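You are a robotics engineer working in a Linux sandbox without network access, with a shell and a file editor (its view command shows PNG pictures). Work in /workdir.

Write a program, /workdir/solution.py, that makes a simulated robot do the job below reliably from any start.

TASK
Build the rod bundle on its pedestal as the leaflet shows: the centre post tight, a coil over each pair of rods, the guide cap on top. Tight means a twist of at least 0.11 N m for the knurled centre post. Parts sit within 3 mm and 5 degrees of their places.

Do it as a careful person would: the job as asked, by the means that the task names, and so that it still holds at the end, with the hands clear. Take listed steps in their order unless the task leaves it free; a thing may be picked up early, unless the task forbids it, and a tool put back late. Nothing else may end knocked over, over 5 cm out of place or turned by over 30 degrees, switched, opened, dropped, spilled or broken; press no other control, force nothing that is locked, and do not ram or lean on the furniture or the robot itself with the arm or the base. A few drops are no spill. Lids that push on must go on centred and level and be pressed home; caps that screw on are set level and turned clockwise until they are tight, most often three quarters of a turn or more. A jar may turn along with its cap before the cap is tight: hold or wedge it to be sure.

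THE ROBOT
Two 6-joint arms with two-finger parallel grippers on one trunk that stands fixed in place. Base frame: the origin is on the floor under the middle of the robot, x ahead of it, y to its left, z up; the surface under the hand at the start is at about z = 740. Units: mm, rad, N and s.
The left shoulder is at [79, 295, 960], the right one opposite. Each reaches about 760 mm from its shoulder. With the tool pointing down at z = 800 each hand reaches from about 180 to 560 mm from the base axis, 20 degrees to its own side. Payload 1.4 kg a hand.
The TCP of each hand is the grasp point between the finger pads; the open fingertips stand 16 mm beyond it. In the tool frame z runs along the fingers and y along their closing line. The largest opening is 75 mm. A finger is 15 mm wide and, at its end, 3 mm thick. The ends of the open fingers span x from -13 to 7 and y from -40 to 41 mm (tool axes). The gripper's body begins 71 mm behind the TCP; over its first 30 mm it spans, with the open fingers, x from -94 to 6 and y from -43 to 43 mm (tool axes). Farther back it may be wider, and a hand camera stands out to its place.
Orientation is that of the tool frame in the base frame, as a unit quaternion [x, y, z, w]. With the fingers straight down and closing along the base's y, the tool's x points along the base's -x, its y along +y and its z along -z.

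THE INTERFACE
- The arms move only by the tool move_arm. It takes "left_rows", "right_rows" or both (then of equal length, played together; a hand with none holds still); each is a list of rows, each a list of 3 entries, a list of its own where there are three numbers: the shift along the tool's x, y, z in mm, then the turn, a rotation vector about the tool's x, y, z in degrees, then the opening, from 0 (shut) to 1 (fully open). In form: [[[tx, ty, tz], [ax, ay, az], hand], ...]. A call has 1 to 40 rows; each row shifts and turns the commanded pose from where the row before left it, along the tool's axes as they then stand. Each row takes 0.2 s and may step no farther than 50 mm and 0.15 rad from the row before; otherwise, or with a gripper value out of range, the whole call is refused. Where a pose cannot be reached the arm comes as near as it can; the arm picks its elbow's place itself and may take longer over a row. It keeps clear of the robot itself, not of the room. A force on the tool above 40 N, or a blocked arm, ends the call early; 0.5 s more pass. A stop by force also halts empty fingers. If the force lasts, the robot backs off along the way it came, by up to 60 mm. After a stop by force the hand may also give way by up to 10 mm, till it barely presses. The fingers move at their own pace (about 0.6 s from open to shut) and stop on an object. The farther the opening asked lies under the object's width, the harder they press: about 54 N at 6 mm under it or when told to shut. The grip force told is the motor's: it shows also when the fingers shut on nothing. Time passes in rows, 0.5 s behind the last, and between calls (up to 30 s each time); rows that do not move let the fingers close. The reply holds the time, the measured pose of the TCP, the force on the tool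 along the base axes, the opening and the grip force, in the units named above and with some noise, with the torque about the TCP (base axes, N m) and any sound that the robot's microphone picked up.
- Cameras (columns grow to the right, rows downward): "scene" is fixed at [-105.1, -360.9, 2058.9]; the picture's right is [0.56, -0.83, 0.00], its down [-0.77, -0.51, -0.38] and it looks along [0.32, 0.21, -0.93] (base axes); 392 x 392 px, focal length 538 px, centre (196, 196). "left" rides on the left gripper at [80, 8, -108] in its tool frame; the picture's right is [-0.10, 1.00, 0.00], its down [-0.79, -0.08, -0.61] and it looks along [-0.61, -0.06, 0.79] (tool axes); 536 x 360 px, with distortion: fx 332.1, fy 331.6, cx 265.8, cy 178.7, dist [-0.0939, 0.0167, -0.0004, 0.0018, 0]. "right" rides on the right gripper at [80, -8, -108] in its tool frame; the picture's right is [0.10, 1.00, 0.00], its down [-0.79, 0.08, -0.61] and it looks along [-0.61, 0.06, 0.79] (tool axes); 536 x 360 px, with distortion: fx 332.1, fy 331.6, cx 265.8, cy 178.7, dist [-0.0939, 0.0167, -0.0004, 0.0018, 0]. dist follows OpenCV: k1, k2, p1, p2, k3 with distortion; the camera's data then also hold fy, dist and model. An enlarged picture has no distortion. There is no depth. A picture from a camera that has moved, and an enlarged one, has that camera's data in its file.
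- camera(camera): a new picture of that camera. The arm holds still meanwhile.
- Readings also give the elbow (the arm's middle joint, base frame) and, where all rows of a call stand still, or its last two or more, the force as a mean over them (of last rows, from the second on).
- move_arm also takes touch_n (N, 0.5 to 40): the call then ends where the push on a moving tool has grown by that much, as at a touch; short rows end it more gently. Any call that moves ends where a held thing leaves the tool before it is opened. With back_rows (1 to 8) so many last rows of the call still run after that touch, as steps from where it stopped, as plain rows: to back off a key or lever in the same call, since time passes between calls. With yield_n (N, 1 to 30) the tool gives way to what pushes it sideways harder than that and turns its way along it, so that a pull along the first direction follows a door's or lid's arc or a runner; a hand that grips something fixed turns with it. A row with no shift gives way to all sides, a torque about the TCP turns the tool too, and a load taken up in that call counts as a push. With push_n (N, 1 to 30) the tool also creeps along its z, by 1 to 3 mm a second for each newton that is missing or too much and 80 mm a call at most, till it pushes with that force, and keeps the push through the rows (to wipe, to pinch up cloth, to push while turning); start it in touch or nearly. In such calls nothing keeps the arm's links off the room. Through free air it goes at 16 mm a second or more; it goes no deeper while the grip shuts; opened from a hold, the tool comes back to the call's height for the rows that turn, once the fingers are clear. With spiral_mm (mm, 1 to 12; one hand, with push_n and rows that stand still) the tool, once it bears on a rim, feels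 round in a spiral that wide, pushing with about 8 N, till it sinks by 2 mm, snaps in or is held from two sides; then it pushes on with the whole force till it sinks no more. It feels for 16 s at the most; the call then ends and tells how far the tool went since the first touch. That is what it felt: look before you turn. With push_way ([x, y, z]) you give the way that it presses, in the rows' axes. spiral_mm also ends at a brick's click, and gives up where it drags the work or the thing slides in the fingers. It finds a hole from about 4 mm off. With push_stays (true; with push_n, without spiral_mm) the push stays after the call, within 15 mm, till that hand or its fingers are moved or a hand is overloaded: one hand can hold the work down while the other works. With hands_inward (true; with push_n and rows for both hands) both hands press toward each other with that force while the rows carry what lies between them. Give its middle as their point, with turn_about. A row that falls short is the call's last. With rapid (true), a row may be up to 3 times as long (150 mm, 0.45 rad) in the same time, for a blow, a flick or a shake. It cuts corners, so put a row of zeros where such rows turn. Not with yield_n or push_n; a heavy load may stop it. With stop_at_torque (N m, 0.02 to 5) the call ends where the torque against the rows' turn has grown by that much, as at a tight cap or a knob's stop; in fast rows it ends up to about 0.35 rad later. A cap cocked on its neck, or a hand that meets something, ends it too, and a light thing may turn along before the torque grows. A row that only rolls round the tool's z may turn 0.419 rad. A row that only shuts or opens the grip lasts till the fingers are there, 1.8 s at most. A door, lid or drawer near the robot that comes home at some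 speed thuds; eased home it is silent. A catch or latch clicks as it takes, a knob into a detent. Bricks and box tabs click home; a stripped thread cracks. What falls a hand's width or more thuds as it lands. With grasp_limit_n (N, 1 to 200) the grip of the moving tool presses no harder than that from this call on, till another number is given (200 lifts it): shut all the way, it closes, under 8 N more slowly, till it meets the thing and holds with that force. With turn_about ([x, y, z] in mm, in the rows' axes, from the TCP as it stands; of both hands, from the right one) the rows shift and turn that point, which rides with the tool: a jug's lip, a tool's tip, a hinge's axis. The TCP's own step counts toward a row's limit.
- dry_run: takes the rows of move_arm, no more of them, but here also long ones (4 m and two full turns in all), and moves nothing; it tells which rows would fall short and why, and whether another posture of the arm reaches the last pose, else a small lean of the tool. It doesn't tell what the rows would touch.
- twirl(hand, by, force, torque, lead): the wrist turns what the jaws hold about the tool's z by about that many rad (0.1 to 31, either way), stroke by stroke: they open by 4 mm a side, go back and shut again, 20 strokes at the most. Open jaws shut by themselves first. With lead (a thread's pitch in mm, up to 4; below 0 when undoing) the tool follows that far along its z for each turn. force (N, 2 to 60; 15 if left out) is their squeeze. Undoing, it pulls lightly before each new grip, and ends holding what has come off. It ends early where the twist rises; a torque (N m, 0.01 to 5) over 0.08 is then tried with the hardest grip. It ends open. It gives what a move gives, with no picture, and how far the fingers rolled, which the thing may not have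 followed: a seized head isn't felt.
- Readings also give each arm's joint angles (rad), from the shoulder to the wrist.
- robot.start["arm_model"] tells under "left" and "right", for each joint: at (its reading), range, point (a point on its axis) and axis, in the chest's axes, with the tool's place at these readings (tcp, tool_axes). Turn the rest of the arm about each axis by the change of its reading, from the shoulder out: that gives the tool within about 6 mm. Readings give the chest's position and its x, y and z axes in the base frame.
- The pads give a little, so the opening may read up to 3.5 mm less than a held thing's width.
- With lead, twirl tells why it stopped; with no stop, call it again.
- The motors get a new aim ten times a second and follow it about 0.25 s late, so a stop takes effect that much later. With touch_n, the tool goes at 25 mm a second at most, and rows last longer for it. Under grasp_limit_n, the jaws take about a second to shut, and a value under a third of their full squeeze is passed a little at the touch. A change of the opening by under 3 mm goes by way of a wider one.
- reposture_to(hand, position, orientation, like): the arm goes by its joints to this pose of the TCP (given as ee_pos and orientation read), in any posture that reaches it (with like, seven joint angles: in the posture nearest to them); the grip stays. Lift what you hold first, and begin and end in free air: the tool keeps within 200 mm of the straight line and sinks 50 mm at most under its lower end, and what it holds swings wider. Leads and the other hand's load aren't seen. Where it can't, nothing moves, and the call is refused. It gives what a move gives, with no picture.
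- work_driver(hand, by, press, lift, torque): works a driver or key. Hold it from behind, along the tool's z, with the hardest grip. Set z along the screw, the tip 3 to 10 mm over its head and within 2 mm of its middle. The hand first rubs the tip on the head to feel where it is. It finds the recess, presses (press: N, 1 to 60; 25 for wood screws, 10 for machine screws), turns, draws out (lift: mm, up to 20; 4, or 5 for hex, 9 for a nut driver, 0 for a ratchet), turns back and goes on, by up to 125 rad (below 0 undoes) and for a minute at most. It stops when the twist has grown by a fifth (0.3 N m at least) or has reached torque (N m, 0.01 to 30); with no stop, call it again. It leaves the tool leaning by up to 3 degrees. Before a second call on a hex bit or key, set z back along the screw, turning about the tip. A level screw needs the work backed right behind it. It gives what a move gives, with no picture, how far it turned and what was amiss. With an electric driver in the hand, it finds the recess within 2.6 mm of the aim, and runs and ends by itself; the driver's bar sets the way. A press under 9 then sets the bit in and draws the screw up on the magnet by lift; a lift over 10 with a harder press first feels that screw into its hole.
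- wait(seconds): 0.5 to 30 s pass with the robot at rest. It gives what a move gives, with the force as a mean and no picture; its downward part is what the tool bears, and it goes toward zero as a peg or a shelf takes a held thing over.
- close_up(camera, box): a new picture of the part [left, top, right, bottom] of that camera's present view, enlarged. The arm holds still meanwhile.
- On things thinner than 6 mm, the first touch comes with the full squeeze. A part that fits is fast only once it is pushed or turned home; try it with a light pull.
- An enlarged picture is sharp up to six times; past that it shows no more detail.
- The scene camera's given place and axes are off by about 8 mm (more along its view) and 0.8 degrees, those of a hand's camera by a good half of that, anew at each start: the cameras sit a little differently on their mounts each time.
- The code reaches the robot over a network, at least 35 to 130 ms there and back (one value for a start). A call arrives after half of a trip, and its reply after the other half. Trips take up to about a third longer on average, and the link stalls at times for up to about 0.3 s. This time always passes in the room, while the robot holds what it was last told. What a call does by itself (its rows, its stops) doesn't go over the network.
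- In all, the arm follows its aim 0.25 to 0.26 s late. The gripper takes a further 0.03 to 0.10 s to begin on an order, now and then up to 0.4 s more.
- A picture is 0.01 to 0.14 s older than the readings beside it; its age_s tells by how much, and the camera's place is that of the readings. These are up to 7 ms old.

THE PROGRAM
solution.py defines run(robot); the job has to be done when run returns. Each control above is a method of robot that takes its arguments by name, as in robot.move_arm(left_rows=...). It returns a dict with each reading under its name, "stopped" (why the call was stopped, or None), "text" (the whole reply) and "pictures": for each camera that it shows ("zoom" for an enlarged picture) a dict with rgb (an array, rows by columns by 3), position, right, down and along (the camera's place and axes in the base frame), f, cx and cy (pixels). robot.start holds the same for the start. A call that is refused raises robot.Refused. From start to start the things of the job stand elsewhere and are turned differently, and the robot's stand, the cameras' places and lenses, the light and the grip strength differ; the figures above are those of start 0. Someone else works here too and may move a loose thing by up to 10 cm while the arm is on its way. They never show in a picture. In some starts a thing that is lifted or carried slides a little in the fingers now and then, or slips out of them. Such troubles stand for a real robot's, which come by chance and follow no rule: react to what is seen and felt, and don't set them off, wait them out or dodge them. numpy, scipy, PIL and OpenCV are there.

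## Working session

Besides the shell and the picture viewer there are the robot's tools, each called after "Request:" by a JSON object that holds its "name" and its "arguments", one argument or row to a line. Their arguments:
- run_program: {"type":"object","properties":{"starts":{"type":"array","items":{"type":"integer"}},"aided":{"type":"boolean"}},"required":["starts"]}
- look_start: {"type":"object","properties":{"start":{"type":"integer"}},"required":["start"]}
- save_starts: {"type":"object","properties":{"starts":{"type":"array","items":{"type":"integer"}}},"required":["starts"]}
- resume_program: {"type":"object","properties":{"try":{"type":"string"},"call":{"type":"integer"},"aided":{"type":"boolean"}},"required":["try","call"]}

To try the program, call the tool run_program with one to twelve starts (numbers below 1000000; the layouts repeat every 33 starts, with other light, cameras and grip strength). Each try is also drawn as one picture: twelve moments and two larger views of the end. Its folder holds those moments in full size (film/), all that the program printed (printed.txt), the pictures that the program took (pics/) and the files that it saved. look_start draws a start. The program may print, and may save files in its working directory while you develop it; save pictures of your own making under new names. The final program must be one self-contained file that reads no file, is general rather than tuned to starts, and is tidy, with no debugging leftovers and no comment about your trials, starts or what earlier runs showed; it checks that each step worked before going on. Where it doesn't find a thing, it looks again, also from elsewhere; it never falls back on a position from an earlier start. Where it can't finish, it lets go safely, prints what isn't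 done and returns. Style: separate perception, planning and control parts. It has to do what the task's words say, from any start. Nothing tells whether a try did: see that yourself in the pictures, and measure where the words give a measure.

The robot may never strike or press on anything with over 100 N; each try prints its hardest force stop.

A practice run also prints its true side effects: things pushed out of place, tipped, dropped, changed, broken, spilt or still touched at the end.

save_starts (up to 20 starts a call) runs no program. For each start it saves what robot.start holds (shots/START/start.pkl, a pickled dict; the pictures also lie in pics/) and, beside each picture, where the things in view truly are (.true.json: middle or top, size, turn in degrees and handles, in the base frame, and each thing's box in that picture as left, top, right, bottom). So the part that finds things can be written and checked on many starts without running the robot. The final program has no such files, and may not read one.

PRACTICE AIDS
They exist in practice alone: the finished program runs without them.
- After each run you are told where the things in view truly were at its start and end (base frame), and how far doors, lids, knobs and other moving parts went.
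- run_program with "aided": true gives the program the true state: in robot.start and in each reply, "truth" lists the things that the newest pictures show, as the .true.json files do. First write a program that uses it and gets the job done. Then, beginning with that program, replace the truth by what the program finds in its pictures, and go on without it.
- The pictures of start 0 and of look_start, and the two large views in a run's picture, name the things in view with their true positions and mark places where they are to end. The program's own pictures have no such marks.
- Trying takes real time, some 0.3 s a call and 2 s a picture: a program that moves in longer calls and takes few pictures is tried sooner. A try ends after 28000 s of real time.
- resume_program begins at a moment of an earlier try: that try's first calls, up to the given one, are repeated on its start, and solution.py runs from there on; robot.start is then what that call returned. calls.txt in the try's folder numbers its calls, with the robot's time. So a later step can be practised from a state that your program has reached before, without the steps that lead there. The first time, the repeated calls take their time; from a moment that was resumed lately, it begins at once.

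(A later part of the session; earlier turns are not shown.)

```bash
cd /workdir; cat src/e_finding.py
```

```text
# =====================================================================================
# Perception: finding the things, and where the hands truly are
# =====================================================================================
def colour_features(image):
    """Red and blue against green, and brightness, all as logarithms."""
    logs = np.log(image + 2)
    return logs[..., 0] - logs[..., 1], logs[..., 2] - logs[..., 1], logs.mean(-1)


class Palette:
    """Tells colours apart relative to the green table, as each camera has a cast of its own."""

    def __init__(self, views):
        red, blue, light = colour_features(np.vstack([view.image for view in views]))
        green = (red > -0.5) & (red < -0.12) & (blue > -0.3) & (blue < 0) & (light > 3.5)
        self.red, self.blue, self.light = (np.median(feature[green]) for feature in (red, blue, light))

    def masks(self, view):
        red, blue, light = colour_features(view.image)
        red, blue = red - self.red, blue - self.blue
        table = (np.hypot(red, blue) < 0.09) & (view.hidden == 0)
        light = light - (np.percentile(light[table], 70) if table.mean() > 0.03 else self.light)
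        copper = (red > 0.47) & (blue < -0.1)
        cream = (red > 0.17) & (red < 0.4) & (blue > -0.16) & (blue < 0.03) & (light > -0.25)
        near_copper = cv2.dilate(np.uint8(copper), np.ones((5, 5), np.uint8)) > 0
        masks = {"table": table, "copper": copper, "cream": cream, "blue": blue > 0.7, "bluish": blue > 0.38,
                 "brass": (red > 0.15) & (blue < -0.16) & ~near_copper,
                 "white": (red > 0.12) & (blue > 0.04) & (blue < 0.25) & (light > -0.4),
                 "black": (red > 0.08) & (blue > 0.03) & (blue < 0.36) & (light < -0.55)}
        return {name: mask & (view.hidden == 0) for name, mask in masks.items()}


def blob_places(view, mask, shape):
    """Middles of the patches of a mask that have about the size of this shape."""
    mask = cv2.morphologyEx(np.uint8(mask), cv2.MORPH_CLOSE, np.ones((3, 3), np.uint8))
    mask = cv2.morphologyEx(mask, cv2.MORPH_OPEN, np.ones((3, 3), np.uint8))
    _, _, stats, centres = cv2.connectedComponentsWithStats(mask)
    stand = shape.standing(shape.postures[0], TABLE_Z)
    places = []
    for area, centre in zip(stats[1:, cv2.CC_STAT_AREA], centres[1:]):
        place = view.at_height(centre, apply(stand, shape.middle)[2])
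        if area > 12 and distance(place, view.eye) < 750:
            expected = view.silhouette(Thing(shape, shift(place * (1, 1, 0)) @ stand).pieces()).sum()
            if 0.2 * expected < area < 3.5 * expected:
                places.append(place)
    return places


def outline_guesses(view, mask, shape, place, stands):
    """Poses over the origin, each moved to where its outline covers the mask best near a place.

    Gives those poses, how much they cover, and what share of their outline that is."""
    likely = np.where(view.hidden, 0, np.where(mask, 1, -0.7))
    patch, likely = view.patch(likely, place, 2.2 * shape.size, 110)
    guesses = []
    for stand in stands:
        height = apply(stand, shape.middle)[2]
        middle = patch.at_height((55, 55), height)
        outline = patch.silhouette(Thing(shape, shift(middle * (1, 1, 0)) @ stand).pieces())
        cover = cv2.matchTemplate(likely, np.float32(outline[20:90, 20:90]), cv2.TM_CCORR)
        _, best, _, corner = cv2.minMaxLoc(cover)
        middle = patch.at_height(np.add(corner, 35), height)
        guesses.append((shift(middle * (1, 1, 0)) @ stand, best, best / max(outline.sum(), 1)))
    return [np.array(column) for column in zip(*guesses)]


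def best_spin(view, fit):
    """A fit in that turn about its axis which shows the small marks best."""
    turned = [fit.pose @ turn("z", spin * DEG) for spin in fit.shape.spins]
    return max((fit_edges(view, Thing(fit.shape, T, spread(T, 1.5, (3, 3, 8), T))) for T in turned),
               key=lambda other: other.score) if len(turned) > 1 else fit


def recognise(view, mask, shape, place, postures, floors, tries=4):
    """The best fit of a shape near a place; its score is for both edges and colour."""
    stands = [shape.standing(posture, floor) for posture in postures for floor in floors]
    poses, covers, shares = outline_guesses(view, mask, shape, place, stands)
    order = np.argsort(-covers)[:tries]
    if shares[order[0]] < 0.1:
        return None
    fits = [fit_edges(view, Thing(shape, T, spread(T, (4, 4, 3 + len(floors)), 6))) for T in poses[order]]
    best = best_spin(view, fits[np.argmax([fit.score for fit in fits] + covers[order] / covers.max())])
    outline = (view.silhouette(best.pieces()) > 0) & (view.hidden == 0)
    best.score *= min(1.0, mask[outline].sum() / (0.45 * outline.sum() + 1))
    return best


def colour_share(view, masks, thing):
    """The share of a thing's visible outline that has its colour just inside; of a rod, only the nose counts."""
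    edges = visible_edges(view, thing.shape, thing.pose)
    if thing.shape is ROD:
        edges = edges[(edges[:, 2] > ROD.NOSE + 1) & (edges[:, 2] < ROD.LENGTH - 2)]
    inside = view.project(apply(thing.pose, edges[:, :3] - 1.8 * edges[:, 3:6]))
    return view.lookup(masks[thing.shape.colour], inside).sum() / max(len(edges), 1)


def fit_in_all(views, thing):
    """A thing fitted to several views in turn, with the mean of their scores."""
    fits = [thing]
    for view in views * 2:
        fits.append(refit(view, fits[-1], 0.7, 0.5))
    fits = fits[-len(views):]
    return replace(fits[-1], score=np.mean([fit.score for fit in fits]), found=sum(fit.found for fit in fits))


def recognise_anyhow(views, shape, place):
    """The best fit of a shape near a place, in any posture and at any height, from views with their masks."""
    heights = place[2] + np.arange(-30, 31, 4.0)
    around = np.stack(grid(*[np.linspace(-0.7, 0.7, 25) * shape.size] * 2, heights - place[2]), -1) + place
    inside = np.all([view.lookup(masks[shape.colour] | (view.hidden > 0), view.project(around), True)
                     for view, masks in views], axis=0)
    inside &= np.any([view.lookup(masks[shape.colour], view.project(around)) for view, masks in views], axis=0)
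    if not inside.any():
        return None
    middle = np.median(around[inside], axis=0)
    stands = rise(middle[2]) @ shape.any_postures @ shift(-shape.middle)
    guesses = [outline_guesses(view, masks[shape.colour] & (view.hidden == 0), shape, middle, stands) for view, masks in views]
    order = np.argsort(-sum(covers / max(covers.max(), 1) for _, covers, _ in guesses))[:16]
    views = [view for view, _ in views]
    starts = [best_spin(views[0], fit_edges(views[0], Thing(shape, T, spread(T, 5, 10)))) for T in guesses[0][0][order]]
    return max((fit_in_all(views, start) for start in starts), key=merit)


def find_fingertips(view, opening):
    """How far the fingers are shifted from where the camera's given place would have them."""
    shape = Fingertips(opening)
    edges = shape.edges(view.eye)
    shifts = shift(np.stack(grid(*[np.arange(-18, 18.1, 1.5)] * 3), -1))
    light = colour_features(view.image)[2]
    contrast = sum(side * view.lookup(light, view.project(apply(shifts, edges[:, :3] + side * edges[:, 3:6])))
                   for side in (1, -1))
    T = shifts[np.argmax(contrast.clip(-0.5, 0.5).mean(1))]
    return fit_edges(view, Thing(shape, T, spread(T, 3, 0.01)))


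def find_leaflet(views):
    """The leaflet's pose from pairs of a view and its masks: white within its border, table around it."""
    half, along = LEAFLET.WIDTH / 2, np.linspace(-0.9, 0.9, 13) * LEAFLET.WIDTH / 2
    heights = np.linspace(15, 200, 7)

    def border(gap):
        front = np.c_[0 * along - gap, along, 0 * along] if gap > 0 else LEAFLET.sheet(along, 0 * along - gap)
        return np.vstack([front, LEAFLET.sheet(*grid((-half - gap, half + gap), heights))])

    best = np.array([600.0, 0, 0])
    for steps, counts, gap in (((12, 20, 5 * DEG), (18, 15, 3), 14), ((3, 4, 1.25 * DEG), (6, 7, 4), 5)):
        x, y, yaw = grid(*[b + s * np.arange(-n, n + 1) for b, s, n in zip(best, steps, counts)])
        poses = shift(np.c_[x, y, 0 * x + TABLE_Z]) @ turn("z", yaw)
        inner, outer = apply(poses, border(-gap)), apply(poses, border(gap))
        votes = sum((view.lookup(masks["white"], view.project(inner)) & view.lookup(masks["table"], view.project(outer)))
                    .sum(1) for view, masks in views)
        winners = votes >= 0.95 * votes.max()
        best = np.array([x[winners].mean(), y[winners].mean(), yaw[winners].mean()])
    return Thing(LEAFLET, shift((best[0], best[1], TABLE_Z)) @ turn("z", best[2]), fitted=True)


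def table_bounds(views):
    """The least and greatest x and y at which the table is seen."""
    points = []
    for view, masks in views:
        solid = cv2.erode(np.uint8(masks["table"]), np.ones((7, 7), np.uint8))
        points.append(view.at_height(np.argwhere(solid[::3, ::3])[:, ::-1] * 3, TABLE_Z))
    return np.percentile(np.vstack(points)[:, :2], (0.1, 99.9), axis=0)


def bare_spots(views):
    """Places on the table, each with the radius within which nothing but table was seen."""
    x, y = np.arange(150, 700, 10), np.arange(-600, 600, 10)
    cells = np.stack(grid(x, y, [TABLE_Z]), -1)
    bare = np.any([view.lookup(masks["table"], view.project(cells)) for view, masks in views], axis=0)
    room = cv2.distanceTransform(np.pad(np.uint8(bare).reshape(len(x), -1), 1), cv2.DIST_L2, 5)[1:-1, 1:-1]
    return np.c_[cells, 10 * room.ravel()][bare]


def update_stock(scene, views, shape, upset=False):
    """Brings the loose things of one kind up to date with wide views, given as pairs with their masks."""
    alike = (PEDESTAL, COLLAR) if shape is COLLAR or not upset else ()
    backdrop = [box_corners(*scene.SHELF)] + [piece for thing in scene.things for piece in thing.pieces()
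                                              if thing.fitted and thing.shape in (LEAFLET, shape, *alike)]
    views = [(view.without(backdrop, 4), masks) for view, masks in views]
    places, near = [], 12 + shape.size / 4
    for view, masks in views:
        mask = masks[shape.colour] & (view.hidden == 0)
        places += [(view, mask, place) for place in blob_places(view, mask, shape) if scene.on_table(place)]
    for thing in scene.loose(shape):
        in_view = any(distance(view.eye, thing.middle) < 450 and view.shows(apply(thing.pose, shape.corners)).all()
                      for view, _ in views)
        if in_view and not thing.inspected and all(distance(place[:2], thing.middle[:2]) > near for *_, place in places):
            scene.things.remove(thing)
    places.sort(key=lambda entry: -entry[0].shows(circle(shape.size / 2, entry[2], 12)).mean()
                + distance(entry[0].eye, entry[2]) / 1000)
    tried = []
    for view, mask, place in places:
        known = [thing for thing in scene.loose(shape) if distance(place[:2], thing.middle[:2]) < near]
        if any(thing.score > 0.7 and thing.found > 45 for thing in known) or sum(distance(place, old) < near for old in tried) > 1:
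            continue
        tried.append(place)
        postures, floors = (shape.all_postures, scene.floors(shape, place)) if upset else (shape.postures, scene.floors())
        fit = recognise(view, mask, shape, place, postures, floors, 3)
        if fit and fit.score > (0.25 if upset else 0.35) + 0.12 * scene.letdowns(fit):
            rivals = [fit] + [thing for thing in scene.loose(shape) if distance(fit.middle, thing.middle) < near]
            scene.things = [thing for thing in scene.things if thing not in rivals]
            scene.things.append(max(rivals, key=merit))
    for thing in sorted(scene.loose(shape), key=merit):
        if scene.missing(shape) < 0:
            scene.things.remove(thing)


def racked_rods(rack, places=RACK.PLACES):
    poses = [shift(apply(rack.pose, place - UP * RACK.DEPTH)) for place in places]
    return [Thing(ROD, T, spread(T, 0.7, (1.5, 1.5, 0.1))) for T in poses]


def nose_absent(view, masks, rod):
    """Whether a view shows the place of a rod's nose with nothing blue at it."""
    nose = apply(rod.pose, UP * ROD.BLUE)
    around = nose + np.stack(grid(*[(-3, 0, 3)] * 3), -1)
    return bool(view.shows(nose)) and not view.lookup(masks["blue"], view.project(around)).any()


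def find_rack(scene, view, masks, near, places):
    """The rack near a point: cream within the border of its top, and a blue nose over each of these places."""
    noses = places + UP * (ROD.BLUE - RACK.DEPTH)
    cream = masks["cream"] & (view.silhouette(scene.fitted(PEDESTAL)[0].pieces()) == 0)
    others = [thing for thing in scene.things if scene.holder(thing).shape is not RACK]
    to_blue = cv2.distanceTransform(np.uint8(~masks["blue"]), cv2.DIST_L2, 3) / view.scale(near + 100 * UP)

    def ranked(T, steps, counts, gap):
        x, y, yaw = grid(*[step * np.arange(-n, n + 1) for step, n in zip(steps, counts)])
        poses = T @ shift(np.c_[x, y, 0 * x]) @ turn("z", yaw * DEG)
        inner, outer, under = (view.lookup(cream, view.project(apply(poses, points))) for points in
                               (RACK.border(-gap), RACK.border(gap), RACK.border(gap) - 2 * UP * RACK.HALF))
        nose_gaps = view.lookup(to_blue, view.project(apply(poses, noses)), 99)
        return poses[np.argsort(-(inner & ~(outer & under)).sum(1) - 3 * np.exp(-(nose_gaps / gap) ** 2).sum(1))]

    rough, fits = ranked(shift(np.r_[near[:2], RACK.TOP]), (9, 9, 8), (13, 13, 22), 9), []
    for _ in range(4):
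        T = ranked(rough[0], (2, 2, 1.5), (6, 6, 5), 2.5)[0]
        rough = rough[distance(apply(rough, RACK.PLACES[:1])[:, 0], apply(rough[0], RACK.PLACES[0])) > 15]
        rack = Thing(RACK, T, spread(T, (4, 4, 2), (0.4, 0.4, 2)))
        rack = fit_edges(view.among(others + racked_rods(rack, places)), rack)
        absent = sum(nose_absent(view, masks, rod) for rod in racked_rods(rack, places))
        fits.append(replace(rack, score=rack.score * 0.88 ** absent))
    return max(fits, key=merit)


def spot_rack(scene, views):
    """The full rack, from the wide view that shows it best."""
    backdrop = [piece for thing in scene.things if thing.fitted for piece in thing.pieces()]
    best = Thing(RACK, np.eye(4))
    for view, masks in views:
        for place in blob_places(view, masks["cream"] & (view.without(backdrop, 4).hidden == 0), RACK):
            if scene.on_table(place) and merit(best) < 65:
                best = max(best, find_rack(scene, view, masks, place, RACK.PLACES), key=merit)
    return best


def bar_likeness(view, masks):
    """For each pixel, from 0 to 1, how clearly it lies on a bar about as wide as a rod: a dark one or a less green one."""
    size = int(4.5 * ROD.RADIUS * view.scale(view.at_height(view.centre, TABLE_Z))) | 1
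    disc = cv2.getStructuringElement(cv2.MORPH_ELLIPSE, (size, size))
    red, _, light = colour_features(view.image)
    dark, ground = cv2.morphologyEx(light, cv2.MORPH_BLACKHAT, disc), cv2.morphologyEx(red, cv2.MORPH_OPEN, disc)
    green = np.median(red[masks["table"]]) if masks["table"].any() else -0.26
    bar = np.where(ground < green + 0.14, (red - ground) / 0.16, dark / 0.3)
    return np.clip(bar - 0.2, 0, 1) * (view.hidden == 0)


def may_rest(scene, poses):
    """Whether a rod could rest at each pose: clear of other things, and level, upright or leaning on one of them."""
    axis = apply(poses, np.outer(np.linspace(5, ROD.LENGTH - 5, 12), UP))
    gaps = scene.gaps_at(axis, [rod for rod in scene.loose(ROD) if scene.holder(rod) is rod])
    leans = np.where(axis[..., 2] > np.percentile(axis[..., 2], 30, axis=1, keepdims=True), gaps, np.inf).min(1) < 10
    return (gaps.min(1) > -2) & (leans | (abs(poses[:, 2, 2]) < 0.08) | (poses[:, 2, 2] > 0.998))


def trace_rod(scene, views, pixel):
    """The rod whose nose the first view shows at a pixel, along whichever way all views show a bar."""
    view, postures = views[0][0], all_ways(steepest=120, step=3)
    ray, poses = view.rays(pixel), []
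    for floor in [TABLE_Z] + scene.floors(ROD, view.at_height(pixel, TABLE_Z)):
        height = floor + ROD.RADIUS + np.maximum(*np.outer((ROD.BLUE, ROD.BLUE - ROD.LENGTH), postures[:, 2, 2]))
        poses.append(shift(view.eye + np.outer((height - view.eye[2]) / ray[2], ray)) @ postures @ rise(-ROD.BLUE))
    poses = np.vstack(poses)
    body, beyond, nose = (apply(poses, np.outer(heights, UP)) for heights in (np.arange(3, 96, 6), (-7, -12, -17), [ROD.BLUE]))
    votes = 1.5 * (abs(poses[:, 2, 2]) < 0.01) + 6 * may_rest(scene, poses)
    for other, masks in views:
        slack = np.ones((1 if other is view else int(5 * other.scale(nose[0, 0])) | 1,) * 2, np.uint8)
        bars, blue = cv2.dilate(bar_likeness(other, masks), slack), cv2.dilate(np.uint8(masks["bluish"]), slack)
        votes += (other.lookup(bars, other.project(body)).sum(1) - other.lookup(bars, other.project(beyond)).sum(1)
                  + 4 * other.lookup(blue, other.project(nose))[:, 0]) * (1 if other is view else 0.6)
    fits = [fit_edges(view, Thing(ROD, T, spread(T, 2, (2, 2, 0.1), T @ rise(ROD.BLUE))))
            for T in poses[np.argsort(-votes)[:5]]]
    return max(fits, key=merit)


def stray_noses(scene, view, masks, known):
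    """The pixels at which a view shows what may be a blue nose, other than these rods'; the bluest first."""
    print_area = LEAFLET.sheet(*grid((-LEAFLET.WIDTH / 2, LEAFLET.WIDTH / 2), (25, LEAFLET.LENGTH)))
    hidden = [box_corners(*scene.SHELF), apply(scene.fitted(LEAFLET)[0].pose, print_area)]
    hidden += [apply(rod.pose, np.vstack([circle(8, UP * z, 8) for z in (ROD.NOSE - 3, ROD.LENGTH + 3)])) for rod in known]
    free, blueness, noses = view.without(hidden, 3).hidden == 0, colour_features(view.image)[1], []
    for colour in ("bluish", "blue"):
        mask = cv2.morphologyEx(np.uint8(masks[colour]), cv2.MORPH_CLOSE, np.ones((3, 3), np.uint8))
        _, labels, stats, centres = cv2.connectedComponentsWithStats(mask)
        for label, (area, centre) in enumerate(zip(stats[:, cv2.CC_STAT_AREA], centres)):
            place = view.at_height(centre, TABLE_Z)
            if (label and scene.on_table(place) and 20 < area / view.scale(place) ** 2 < 400 and view.lookup(free, centre)
                    and all(distance(centre, other) > 12 * view.scale(place) for _, other in noses)):
                noses.append((np.percentile(blueness[labels == label], 80), centre))
    return [centre for _, centre in sorted(noses, key=lambda nose: -nose[0])]


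def update_rods(scene, view, masks):
    """Adds the missing rods that a wide view shows: standing in the rack, or strayed."""
    for rod in racked_rods(scene.loose(RACK)[0]):
        if (scene.missing(ROD) > 0 and not nose_absent(view, masks, rod)
                and all(distance(other.middle, rod.middle) > 15 for other in scene.loose(ROD))):
            fit = refit(view.among(scene.things), rod, 2.0, 1.0)
            if fit.score > 0.7 + 0.1 * scene.letdowns(fit) and fit.found > 15:
                scene.things.append(rod)
    fits = [trace_rod(scene, [(view, masks)], pixel)
            for pixel in stray_noses(scene, view, masks, scene.loose(ROD) + scene.fitted(ROD))[:3]]
    for fit in sorted(fits, key=merit, reverse=True)[:max(scene.missing(ROD), 0)]:
        if fit.score > 0.65 + 0.1 * scene.letdowns(fit) and fit.found > 45:
            scene.things.append(fit)


def pinched(shape, T, frame):
    """A part that was at T in the tool's frame, once the pads have squared and centred it."""
    point = apply(frame, PAD)
    T = turned_about(T, aligning(T[:3, 2], T[:3, 2] * (1, 0, 1)), apply(T, point))
    T = shift(-apply(T, point) * (0, 1, 0)) @ T
    return Thing(shape, T, spread(T, (1.5, 0.5, 1.0), (1.0, 2.5, 2.5), shift(PAD)))


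def nose_slide(view, blue, T):
    """How far a rod that was at T has slid along itself, going by where its blue nose is seen."""
    heights, slides = np.arange(92.5, 126), np.arange(-25.0, 13)
    radii = np.interp(heights, (ROD.TAPER, ROD.LENGTH), (ROD.RADIUS, ROD.TIP))
    facing = unit(apply(inverse(T), view.eye) * (1, 1, 0))
    P = apply(T @ rise(slides), np.outer(radii, facing) + np.outer(heights, UP))
    seen, nose = view.lookup(blue, view.project(P)), (heights > ROD.NOSE) & (heights < ROD.LENGTH)
    votes = np.where(nose, 2 * seen - view.shows(P), -seen).sum(1)
    best = np.argmax(votes)
    return slides[best] if votes[best] > max(votes[abs(slides) < 2].max() + 2, 6) else 0.0


def fit_held(view, masks, tool, held):
    """The part in a hand, in the tool's frame.  Where it isn't as before, it is sought slid and swung."""
    T = tool @ held.pose
    loose = spread(T, (2, 0.5, 2), (1, 4, 3), tool @ shift(PAD))
    slid = nose_slide(view, masks["blue"], T) if held.shape is ROD else 0.0
    T = T @ rise(slid)
    best = fit_edges(view, Thing(held.shape, T, loose if slid else held.cov + loose / 50))
    slides = (0,) if held.shape is ROD else range(-15, 16, 5)
    for enough, gain, slides, swings in ((0.93, 6, (0,), (0,)), (0.7, 15, slides, range(-30, 31, 6))):
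        if best.score < enough:
            starts = [turned_about(T @ rise(float(slide)), twist(np.r_[0, 0, 0, tool[:3, 1] * swing * DEG]), apply(tool, PAD))
                      for slide, swing in zip(*grid(slides, swings))]
            fit = max((fit_edges(view, Thing(held.shape, start, loose)) for start in starts), key=merit)
            fit = fit_edges(view, Thing(held.shape, fit.pose, loose))
            if merit(fit) > merit(best) + gain and fit.found > best.found + gain / 2:
                best = fit
    return replace(best, pose=inverse(tool) @ best.pose)


def foot_on(view, T, level):
    """Where a rod near pose T meets a light face at a level: going down the rod, the first step to brighter."""
    eye = apply(inverse(T), view.eye)
    rim = circle(ROD.RADIUS - 0.5, (0, 0, 0), 36)
    feet = T @ rise((level - T[2, 3]) / T[2, 2] + np.arange(12, -12, -0.2))
    pixels = view.project(apply(feet, rim[unit(rim) @ unit(eye * (1, 1, 0)) > 0.6]))
    light = cv2.remap(colour_features(view.image)[2], np.float32(pixels), None, cv2.INTER_LINEAR,
                      borderMode=cv2.BORDER_REPLICATE).mean(1)
    steps = light[6:] - light[:-6]
    peaks = 4 + np.flatnonzero((steps[1:-1] >= steps[:-2]) & (steps[1:-1] > steps[2:])
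                               & (steps[1:-1] > max(0.1, 0.4 * steps.max())))
    if not len(peaks) or view.lookup(view.hidden, pixels[max(peaks[0] - 12, 0):peaks[0] + 5]).any():
        return None
    return view.at_height(view.project(feet[peaks[0], :3, 3]), level)


def with_foot_at(T, foot):
    """The pose of a held rod, swung and slid in the pads so that its lower end is at a point."""
    swung = turned_about(T, aligning(T[:3, 3] - PAD, foot - PAD), PAD)
    return pose(swung[:3, :3], foot)


@dataclass
class Sighting:
    """The pedestal as fitted in the frame of a tool, and the joint angles at the time."""

    kinematics: Kinematics
    joints: np.ndarray
    pedestal: Thing


def calibrate(sightings):
    """Fits the errors of the arms so that all sightings agree on a level pedestal; gives that pedestal."""
    groups = []
    first = sightings[0].kinematics.tool(sightings[0].joints) @ sightings[0].pedestal.pose
    start = np.r_[first[:2, 3], np.arctan2(first[1, 0], first[0, 0])]
    for kinematics in {sighting.kinematics: None for sighting in sightings}:
        own = [sighting for sighting in sightings if sighting.kinematics is kinematics]
        q = np.array([sighting.joints for sighting in own])
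        seen, weights = [], []
        for sighting, tool in zip(own, kinematics.tool(q)):
            T = sighting.pedestal.pose
            quarter = QUARTERS[np.argmax((tool @ T @ QUARTERS)[:, :3, 0] @ first[:3, 0])]
            cov = sighting.pedestal.cov + spread(T, 0.35, 0.12)
            seen.append((T, inverse(quarter)))
            weights.append(np.linalg.cholesky(np.linalg.inv(cov)).T)
        groups.append((kinematics, q, kinematics.gravity_torque(q), *np.swapaxes(seen, 0, 1), np.array(weights)))

    def pedestal_pose(x):
        return shift((x[0], x[1], TABLE_Z + PEDESTAL.HEIGHT)) @ turn("z", x[2])

    def residuals(x):
        parts = [x[3:]]
        for (kinematics, q, torque, seen, quarters, weights), errors in zip(groups, x[3:].reshape(-1, 24)):
            kinematics.errors = errors * kinematics.ERROR_SIZE
            miss = untwist(inverse(kinematics.tool(q, torque) @ seen) @ pedestal_pose(x) @ quarters)
            miss = np.einsum("nij,nj->ni", weights, miss)
            parts.append((miss / (1 + (miss ** 2).sum(1, keepdims=True) / 25) ** 0.25).ravel())
        return np.concatenate(parts)

    x = least_squares(residuals, np.r_[start, np.zeros(24 * len(groups))], x_scale="jac").x
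    misfit = np.sqrt(np.mean(residuals(x)[len(x) - 3:] ** 2))
    return Thing(PEDESTAL, pedestal_pose(x), spread(pedestal_pose(x), 0.3, 0.1), 1 / max(misfit, 1), fitted=True)
```

```bash
cd /workdir; sed -n 1,340p src/f_planning.py
```

```text
# =====================================================================================
# Planning
# =====================================================================================
class Setback(Exception):
    """A step didn't go as planned; it may be tried again."""


class Scene:
    """What is known to be in the way."""

    SHELF = np.array([0.0, 0.0, 826.0]), np.array([165.0, 440.0, 36.0])  # the plate that the arms stand on
    MOUNT = (60.0, 300.0), 68.0, 1010.0  # the left arm's foot on it: place, radius, top
    FAR = 40.0  # greater gaps than this aren't told apart
    CELLS = np.stack(grid(np.arange(190, 720, 20.0), np.arange(-590, 591, 20.0), [TABLE_Z + 4]), -1)

    def __init__(self):
        self.things = []
        self.bounds = np.array([(-np.inf, -np.inf), (np.inf, np.inf)])
        self.spots = np.zeros((0, 4))
        self.gone = []  # things that weren't there at a closer look
        self.chances = np.ones(len(self.CELLS))  # how likely a missing part is to lie at each cell of the table

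    def loose(self, shape):
        return [thing for thing in self.things if thing.shape is shape and not thing.fitted]

    def fitted(self, shape):
        return [thing for thing in self.things if thing.shape is shape and thing.fitted]

    @property
    def bases(self):
        """The things whose poses are so well known that a camera's pose may be taken from them."""
        return [thing for thing in self.fitted(PEDESTAL) + self.fitted(COLLAR) if thing.score]

    def missing(self, shape):
        return shape.count - sum(thing.shape is shape for thing in self.things)

    def rods_in(self, rack):
        return [rod for rod in self.loose(ROD) if rack.shape is RACK and rack.distance(apply(rod.pose, 8 * UP)) < 0]

    def holder(self, part):
        """The rack for a rod that stands in it, else the part itself."""
        return next((rack for rack in self.loose(RACK) if part in self.rods_in(rack)), part)

    def places_taken(self, rack):
        feet = [apply(inverse(rack.pose), rod.pose[:3, 3]) for rod in self.rods_in(rack)]
        return RACK.PLACES[np.array([np.argmin(distance(RACK.PLACES, foot)) for foot in feet], int)]

    def move_rack(self, rack, seen):
        """Takes over a new fit of the rack; the rods in it go along."""
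        for rod, moved in zip(self.rods_in(rack), racked_rods(seen, self.places_taken(rack))):
            rod.pose, rod.cov, rod.inspected = moved.pose, moved.cov, True
        rack.pose, rack.cov = seen.pose, seen.cov

    def lose(self, thing):
        """It is no longer known where a thing lies, but it is likely to be near where it was."""
        self.things = [other for other in self.things if other is not thing]
        self.chances = 1 + 100 * np.exp(-(distance(self.CELLS[:, :2], thing.middle[:2]) / 110) ** 2)

    def forget(self, thing):
        """A close look has shown that a thing isn't there."""
        self.gone.append(thing)
        self.lose(thing)

    def distrust(self, thing):
        """A thing wasn't seen as expected.  It is to be inspected anew; the second time, it is forgotten."""
        for other in [thing, *self.rods_in(self.holder(thing))]:
            other.inspected = False
        if self.letdowns(thing):
            self.lose(thing)
        self.gone.append(replace(thing))

    def letdowns(self, thing):
        """How often a closer look has found no such thing at this place."""
        return sum(old.shape is thing.shape and distance(old.middle, thing.middle) < 20 for old in self.gone)

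    def floors(self, shape=None, point=None):
        """Heights of what a thing may lie on: the table or a board, and the tops of what stands near a point."""
        floors = [TABLE_Z + 4]
        for thing in self.things if shape else ():
            if distance(point[:2], thing.pose[:2, 3]) < thing.shape.size / 2 and thing.shape is not shape:
                if thing.shape in (PEDESTAL, RACK, COLLAR):
                    floors.append(thing.pose[2, 3])
                elif thing.shape is ROD and shape is CAP:
                    floors.append(thing.top[2])
        return sorted({2.0 * round(floor / 2) for floor in floors})

    def on_table(self, P):
        return np.all((P[..., :2] > self.bounds[0] + (5, 50)) & (P[..., :2] < np.minimum(self.bounds[1] - 20, 850)), -1)

    def body_distance(self, P):
        """Distance to the room that the robot keeps free around itself."""
        (x, y), radius, top = self.MOUNT
        feet = joined_distance(np.hypot(P[:, 0] - x, abs(P[:, 1]) - y) - radius, P[:, 2] - top)
        return np.minimum(box_distance(P, *self.SHELF) - 8, feet)

    def gap_to_things(self, spheres, ignore=()):
        """The least gap to anything but the table, for each set of spheres (..., n, 4).  Its sides count as walls."""
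        centres, radii = spheres.reshape(-1, 4)[:, :3], spheres[..., 3].ravel()
        low, high = np.array(centres.T - radii, order="C"), np.array(centres.T + radii, order="C")
        gaps = np.minimum(np.minimum(self.bounds[1, 1] - high[1], low[1] - self.bounds[0, 1]), self.FAR)
        solids = [(apply(thing.pose, thing.shape.corners), thing.distance) for thing in self.things if thing not in ignore]
        for corners, gap in solids + [(box_corners(self.SHELF[0], self.SHELF[1] + (8, 8, 150)), self.body_distance)]:
            near = np.flatnonzero(low[2] < corners[:, 2].max() + self.FAR)
            for axis in (1, 0):
                near = near[(low[axis, near] < corners[:, axis].max() + self.FAR)
                            & (high[axis, near] > corners[:, axis].min() - self.FAR)]
            if len(near):
                gaps[near] = np.minimum(gaps[near], gap(centres[near]) - radii[near])
        return gaps.reshape(spheres.shape[:-1]).min(-1)

    def gaps_at(self, P, ignore=()):
        """The same for each of some points."""
        return self.gap_to_things(np.concatenate([P, 0 * P[..., :1]], -1)[..., None, :], ignore)

    def sight_gaps(self, eyes, P, ignore=()):
        """How near the line of sight from each eye to each point passes by things."""
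        P = np.array(P)[:, None]
        return self.gaps_at(P + unit(eyes[:, None, None] - P) * np.arange(20, 130, 6)[:, None], ignore).min(-1)

    def unhidden(self, view, target=None):
        """The view, with the things that may stand in front of a target, or of the table, counted as hidden."""
        reach, height = (distance(view.eye, target.middle), target.middle[2]) if target else (np.inf, TABLE_Z)
        return view.without([piece for thing in self.things if thing is not target
                             for piece in thing.pieces()
                             if distance(view.eye, piece).min() < reach and piece[:, 2].max() > height + 1
                             and apply(inverse(view.camera), piece)[:, 2].min() > 20])


def gap_to_table(spheres):
    """The big spheres also keep over the flat things that lie on the table."""
    radii = spheres[..., 3]
    return (spheres[..., 2] - TABLE_Z - radii - np.where(radii > 10, 15, 0)).min(-1)


def carried(T, spheres):
    """Spheres (n, 4) at each of the poses T."""
    centres = apply(T, spheres[:, :3])
    return np.concatenate([centres, np.broadcast_to(spheres[:, 3:], centres.shape[:-1] + (1,))], -1)


def hand_spheres(arm, q, opening, load=None):
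    """Spheres for the hand, the forearm and a load (a thing in the tool's frame) at joint angles q."""
    spheres = arm.gripper.spheres(opening)
    if load is not None:
        spheres = np.vstack([spheres, load.shape.spheres(load.pose)])
    return np.concatenate([carried(arm.kinematics.tool(q), spheres), arm_spheres(arm.kinematics, q)], -2)


def hand_clearance(scene, arm, q, opening=0.0):
    """The room that a hand has on its way.  It keeps well over the table, where things may have been moved."""
    spheres = hand_spheres(arm, q, max(opening, arm.opening, arm.width), arm.held)
    return np.minimum(scene.gap_to_things(spheres), 0.3 * gap_to_table(spheres))


def height_to_clear(scene, arm, opening):
    """How far a hand has to rise to be free of things, also while its fingers go to another opening."""
    heights = np.arange(0, 131, 10.0)
    q = arm.kinematics.joints(rise(heights) @ arm.tool)
    gaps = np.min([scene.gap_to_things(hand_spheres(arm, q, wide, arm.held))
                   for wide in np.linspace(arm.width, opening, 5)], axis=0)
    in_reach = np.cumprod((arm.kinematics.margin(q) > 0.03) | (heights == 0))
    return heights[np.argmax(np.where(in_reach, np.minimum(gaps, 3), -np.inf))]


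def joint_line(kinematics, a, b, step, angle=0.13):
    """Joint angles from a to b, so dense that the tool shifts by at most step and turns by at most angle."""
    tools = kinematics.ideal_tool(np.linspace(a, b, 9))
    moves = untwist(inverse(tools[:-1]) @ tools[1:])
    need = 8 * max(np.linalg.norm(moves[:, :3], axis=1).max() / step, np.linalg.norm(moves[:, 3:], axis=1).max() / angle)
    return np.linspace(a, b, int(need) + 2)[1:]


def tool_line(kinematics, a, b, step):
    """Joint angles that take the tool straight from pose a to pose b."""
    move = untwist(inverse(a) @ b)
    count = int(max(np.linalg.norm(move[:3]) / step, np.linalg.norm(move[3:]) / 0.1)) + 1
    return kinematics.joints(a @ twist(np.outer(np.arange(1, count + 1) / count, move)))


def plan_route(scene, arm, goal, wanted=18.0):
    """Corners of a free route in joint space.  At each end it may go up, or first sideways and then up."""
    kinematics = arm.kinematics

    def gaps(q):
        return hand_clearance(scene, arm, q)

    def exits(q, floor):
        """Ways out of one end, as (length, joint angles along the way)."""
        tool, found = kinematics.tool(q), []
        for aside in np.vstack([np.zeros(3), circle(65, (0, 0, 0), 8)]):
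            moved = shift(aside) @ tool
            path = np.vstack([q, tool_line(kinematics, tool, moved, 9), tool_line(kinematics, moved, rise(199.0) @ moved, 12.5)])
            good = np.cumprod((kinematics.margin(path) > min(0.03, kinematics.margin(q))) & (gaps(path) > floor)).sum()
            for up in (0, 2, 4, 6, 9, 12, 16):
                if len(path) - 16 + up <= good:
                    found.append((1.5 * np.linalg.norm(aside) + 12.5 * up, path[:len(path) - 16 + up]))
        return found or [(0.0, q[None])]

    ends = [min(wanted, gap) for gap in gaps(np.array([arm.joints, goal]))]

    def shortfall(a, b, step):
        path = joint_line(kinematics, a, b, step, step / 120)
        places = kinematics.tool(path)[:, :3, 3]
        need = np.min([gap - 1.5 + 0.15 * distance(places, kinematics.tool(q)[:3, 3])
                       for gap, q in zip(ends, (arm.joints, goal))], axis=0)
        return (np.minimum(need, wanted) - gaps(path)).max()

    if shortfall(arm.joints, goal, 10) <= 0:
        return [goal[None]]
    pairs = [(a + b, out, into) for a, out in exits(arm.joints, ends[0] - 2.5) for b, into in exits(goal, ends[1] - 2.5)]
    pairs.sort(key=lambda pair: pair[0])
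    best = (np.inf, None)
    for via in ([], [arm.raised((arm.joints[0] + goal[0]) / 2)]):
        for _, out, into in pairs[:40] + pairs[40::max(1, len(pairs) // 80)]:
            corners = [out[-1], *via, into[-1]]
            if max(shortfall(a, b, 35) for a, b in zip(corners, corners[1:])) < best[0]:
                lack = max(shortfall(a, b, 10) for a, b in zip(corners, corners[1:]))
                best = min(best, (lack, [out, *[q[None] for q in via], into[-1:], into[::-1]]), key=lambda b: b[0])
                if lack <= 0:
                    return best[1]
    if best[0] > wanted - 6:
        raise Setback("no free route")
    return best[1]


def viewpoints(scene, arm, point, ranges, gap=25.0):
    """Joint angles from which the hand's camera sees a point past the fingers, and the ways it then looks."""
    kinematics = arm.kinematics
    heading = np.arctan2(*(point - kinematics.base)[1::-1])
    yaw, pitch, across, up, reach = grid(np.arange(-75, 76, 25), np.arange(-30, 41, 14), (-0.25, 0, 0.25),
                                         (-0.12, -0.3), ranges)
    hands = hand_down(heading + yaw * DEG, pitch * DEG)
    seen = apply(arm.mount, unit(np.c_[across, up, 1 + 0 * up]) * reach[:, None])
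    tools = pose(hands[:, :3, :3], point - np.einsum("nij,nj->ni", hands[:, :3, :3], seen))
    q = kinematics.joints(tools)
    good = np.flatnonzero(kinematics.margin(q) > 0.12)
    eyes = (tools[good] @ arm.mount)[:, :3, 3]
    sight = np.linspace(eyes, point, 16, axis=1)[:, :-3]
    open_view = scene.gaps_at(sight, [thing for thing in scene.things if thing.shape is not LEAFLET]).min(1) > 5
    good, eyes = good[open_view], eyes[open_view]
    free = np.concatenate([hand_clearance(scene, arm, part, Gripper.FULL) > gap for part in np.array_split(q[good], 8)])
    return q[good[free]], unit(point - eyes[free])


def spread_out(q, count):
    """So many of these joint angles, as unlike as can be, in the order of the wrist's roll."""
    if not len(q):
        return q
    scaled = q / (q.std(0) + 0.1)
    chosen = [int(np.argmax(distance(scaled, scaled.mean(0))))]
    while len(chosen) < min(count, len(q)):
        chosen.append(int(np.argmax(distance(scaled[:, None], scaled[chosen]).min(1))))
    return q[sorted(chosen, key=lambda i: q[i, 5])]


LIFT = 45.0    # the hand comes down on a part from this height, and lifts it as far
HOVER = 22.0   # the gap under a part when it is lined up with its seat
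RELEASE = 6.0  # how much wider than a part the fingers open to let it go
STROKE_STEP = 7  # degrees between the poses of a stroke
RELAY = 3.0    # the cost of setting a part down on its way
RUN_UP = 7.0   # how far before a part the fingers come down to push it


@dataclass(eq=False)
class Seat:
    """Where a part is to go: a place in the frame of a base, or of the world where there is no base."""

    shape: Shape
    base: Thing
    place: np.ndarray
    entry: float = 0.0   # how far above the place the part first meets what it goes into or onto
    drops: tuple = (0,)  # how far it may be left to slide home by itself
    rods: tuple = ()     # the rods that it slides over
    part: Thing = None

    @property
    def pose(self):
        return self.place if self.base is None else self.base.pose @ self.place

    @property
    def mouth(self):
        """Where the middle of the part's underside is when it first meets the seat."""
        return apply(self.pose, self.shape.foot + UP * self.entry)

    def height(self, part):
        """How far the underside of a part is above where it is to be."""
        return (apply(part.pose, self.shape.foot) - apply(self.pose, self.shape.foot))[2]

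    def depth(self, part):
        """How far a part has gone in."""
        return self.entry - self.height(part)

    @property
    def offset(self):
        """How far the part lies aside, along the seat's axes."""
        return apply(inverse(self.pose), self.part.pose[:3, 3]) * (1, 1, 0)

    @property
    def skew(self):
        """How far the part is turned about the upright."""
        return untwist(inverse(self.pose) @ self.part.pose)[5]

    @property
    def measured(self):
        """Whether the part has been seen in the seat, and sharply enough to tell how it sits."""
        return self.part.score > 0 and (self.shape is not COIL or self.part.cov[5, 5] < (0.75 * DEG) ** 2)

    def doubt(self):
        """Forgets how the part was seen to sit."""
        self.part.pose = self.pose if self.shape.limits else self.part.pose
        self.part.cov, self.part.score = spread(self.pose, *self.shape.play, self.pose), 0.0

    def clear_height(self, drop):
        """How far above its place at the seat the hand goes when it has let go."""
        return max(self.entry + HOVER + 3, drop + LIFT)


def plan_seats(scene, arms, shape):
    """The seats for the parts of one kind, in the order in which they are best filled."""
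    pedestal, socket = scene.fitted(PEDESTAL)[0], rise(PEDESTAL.SOCKET_HEIGHT + COLLAR.DISC)
    if shape is COLLAR:
        return [Seat(COLLAR, pedestal, socket, COLLAR.FOOT)]
    collar, rods = scene.fitted(COLLAR)[0], scene.fitted(ROD)
    if shape is POST:
        return [Seat(POST, collar, rise(COLLAR.HUB + POST.THREAD), COLLAR.STUD - COLLAR.HUB - POST.THREAD)]
    if shape is ROD:
        stock = np.mean([rod.middle for rod in scene.loose(ROD) or [collar]], axis=0)
        shoulder = min((arm.kinematics.base for arm in arms), key=lambda base: distance(base, stock))
        seats = [Seat(ROD, collar, shift(hole - UP * COLLAR.DEPTH), COLLAR.DEPTH, (0, 8)) for hole in HOLES]
        return sorted(seats, key=lambda seat: -distance(seat.pose[:3, 3], shoulder))
    # The collar has some play in its socket, so the loose parts go by the middle of that play.
    square = inverse(collar.pose) @ pedestal.pose @ socket
    tips, top = ROD.LENGTH - COLLAR.DEPTH, COLLAR.HUB + POST.LENGTH
    if shape is CAP:
        return [Seat(CAP, collar, square @ rise(top + CAP.DISC), tips - top, rods=rods)]
    seats = [Seat(COIL, collar, square @ Q @ shift((PAIR_RADIUS, 0, COIL.HALF)), tips, range(0, 81, 8)) for Q in QUARTERS]
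    for seat in seats:
        seat.rods = sorted(rods, key=lambda rod: distance(rod.middle, seat.pose[:3, 3]))[:2]
```

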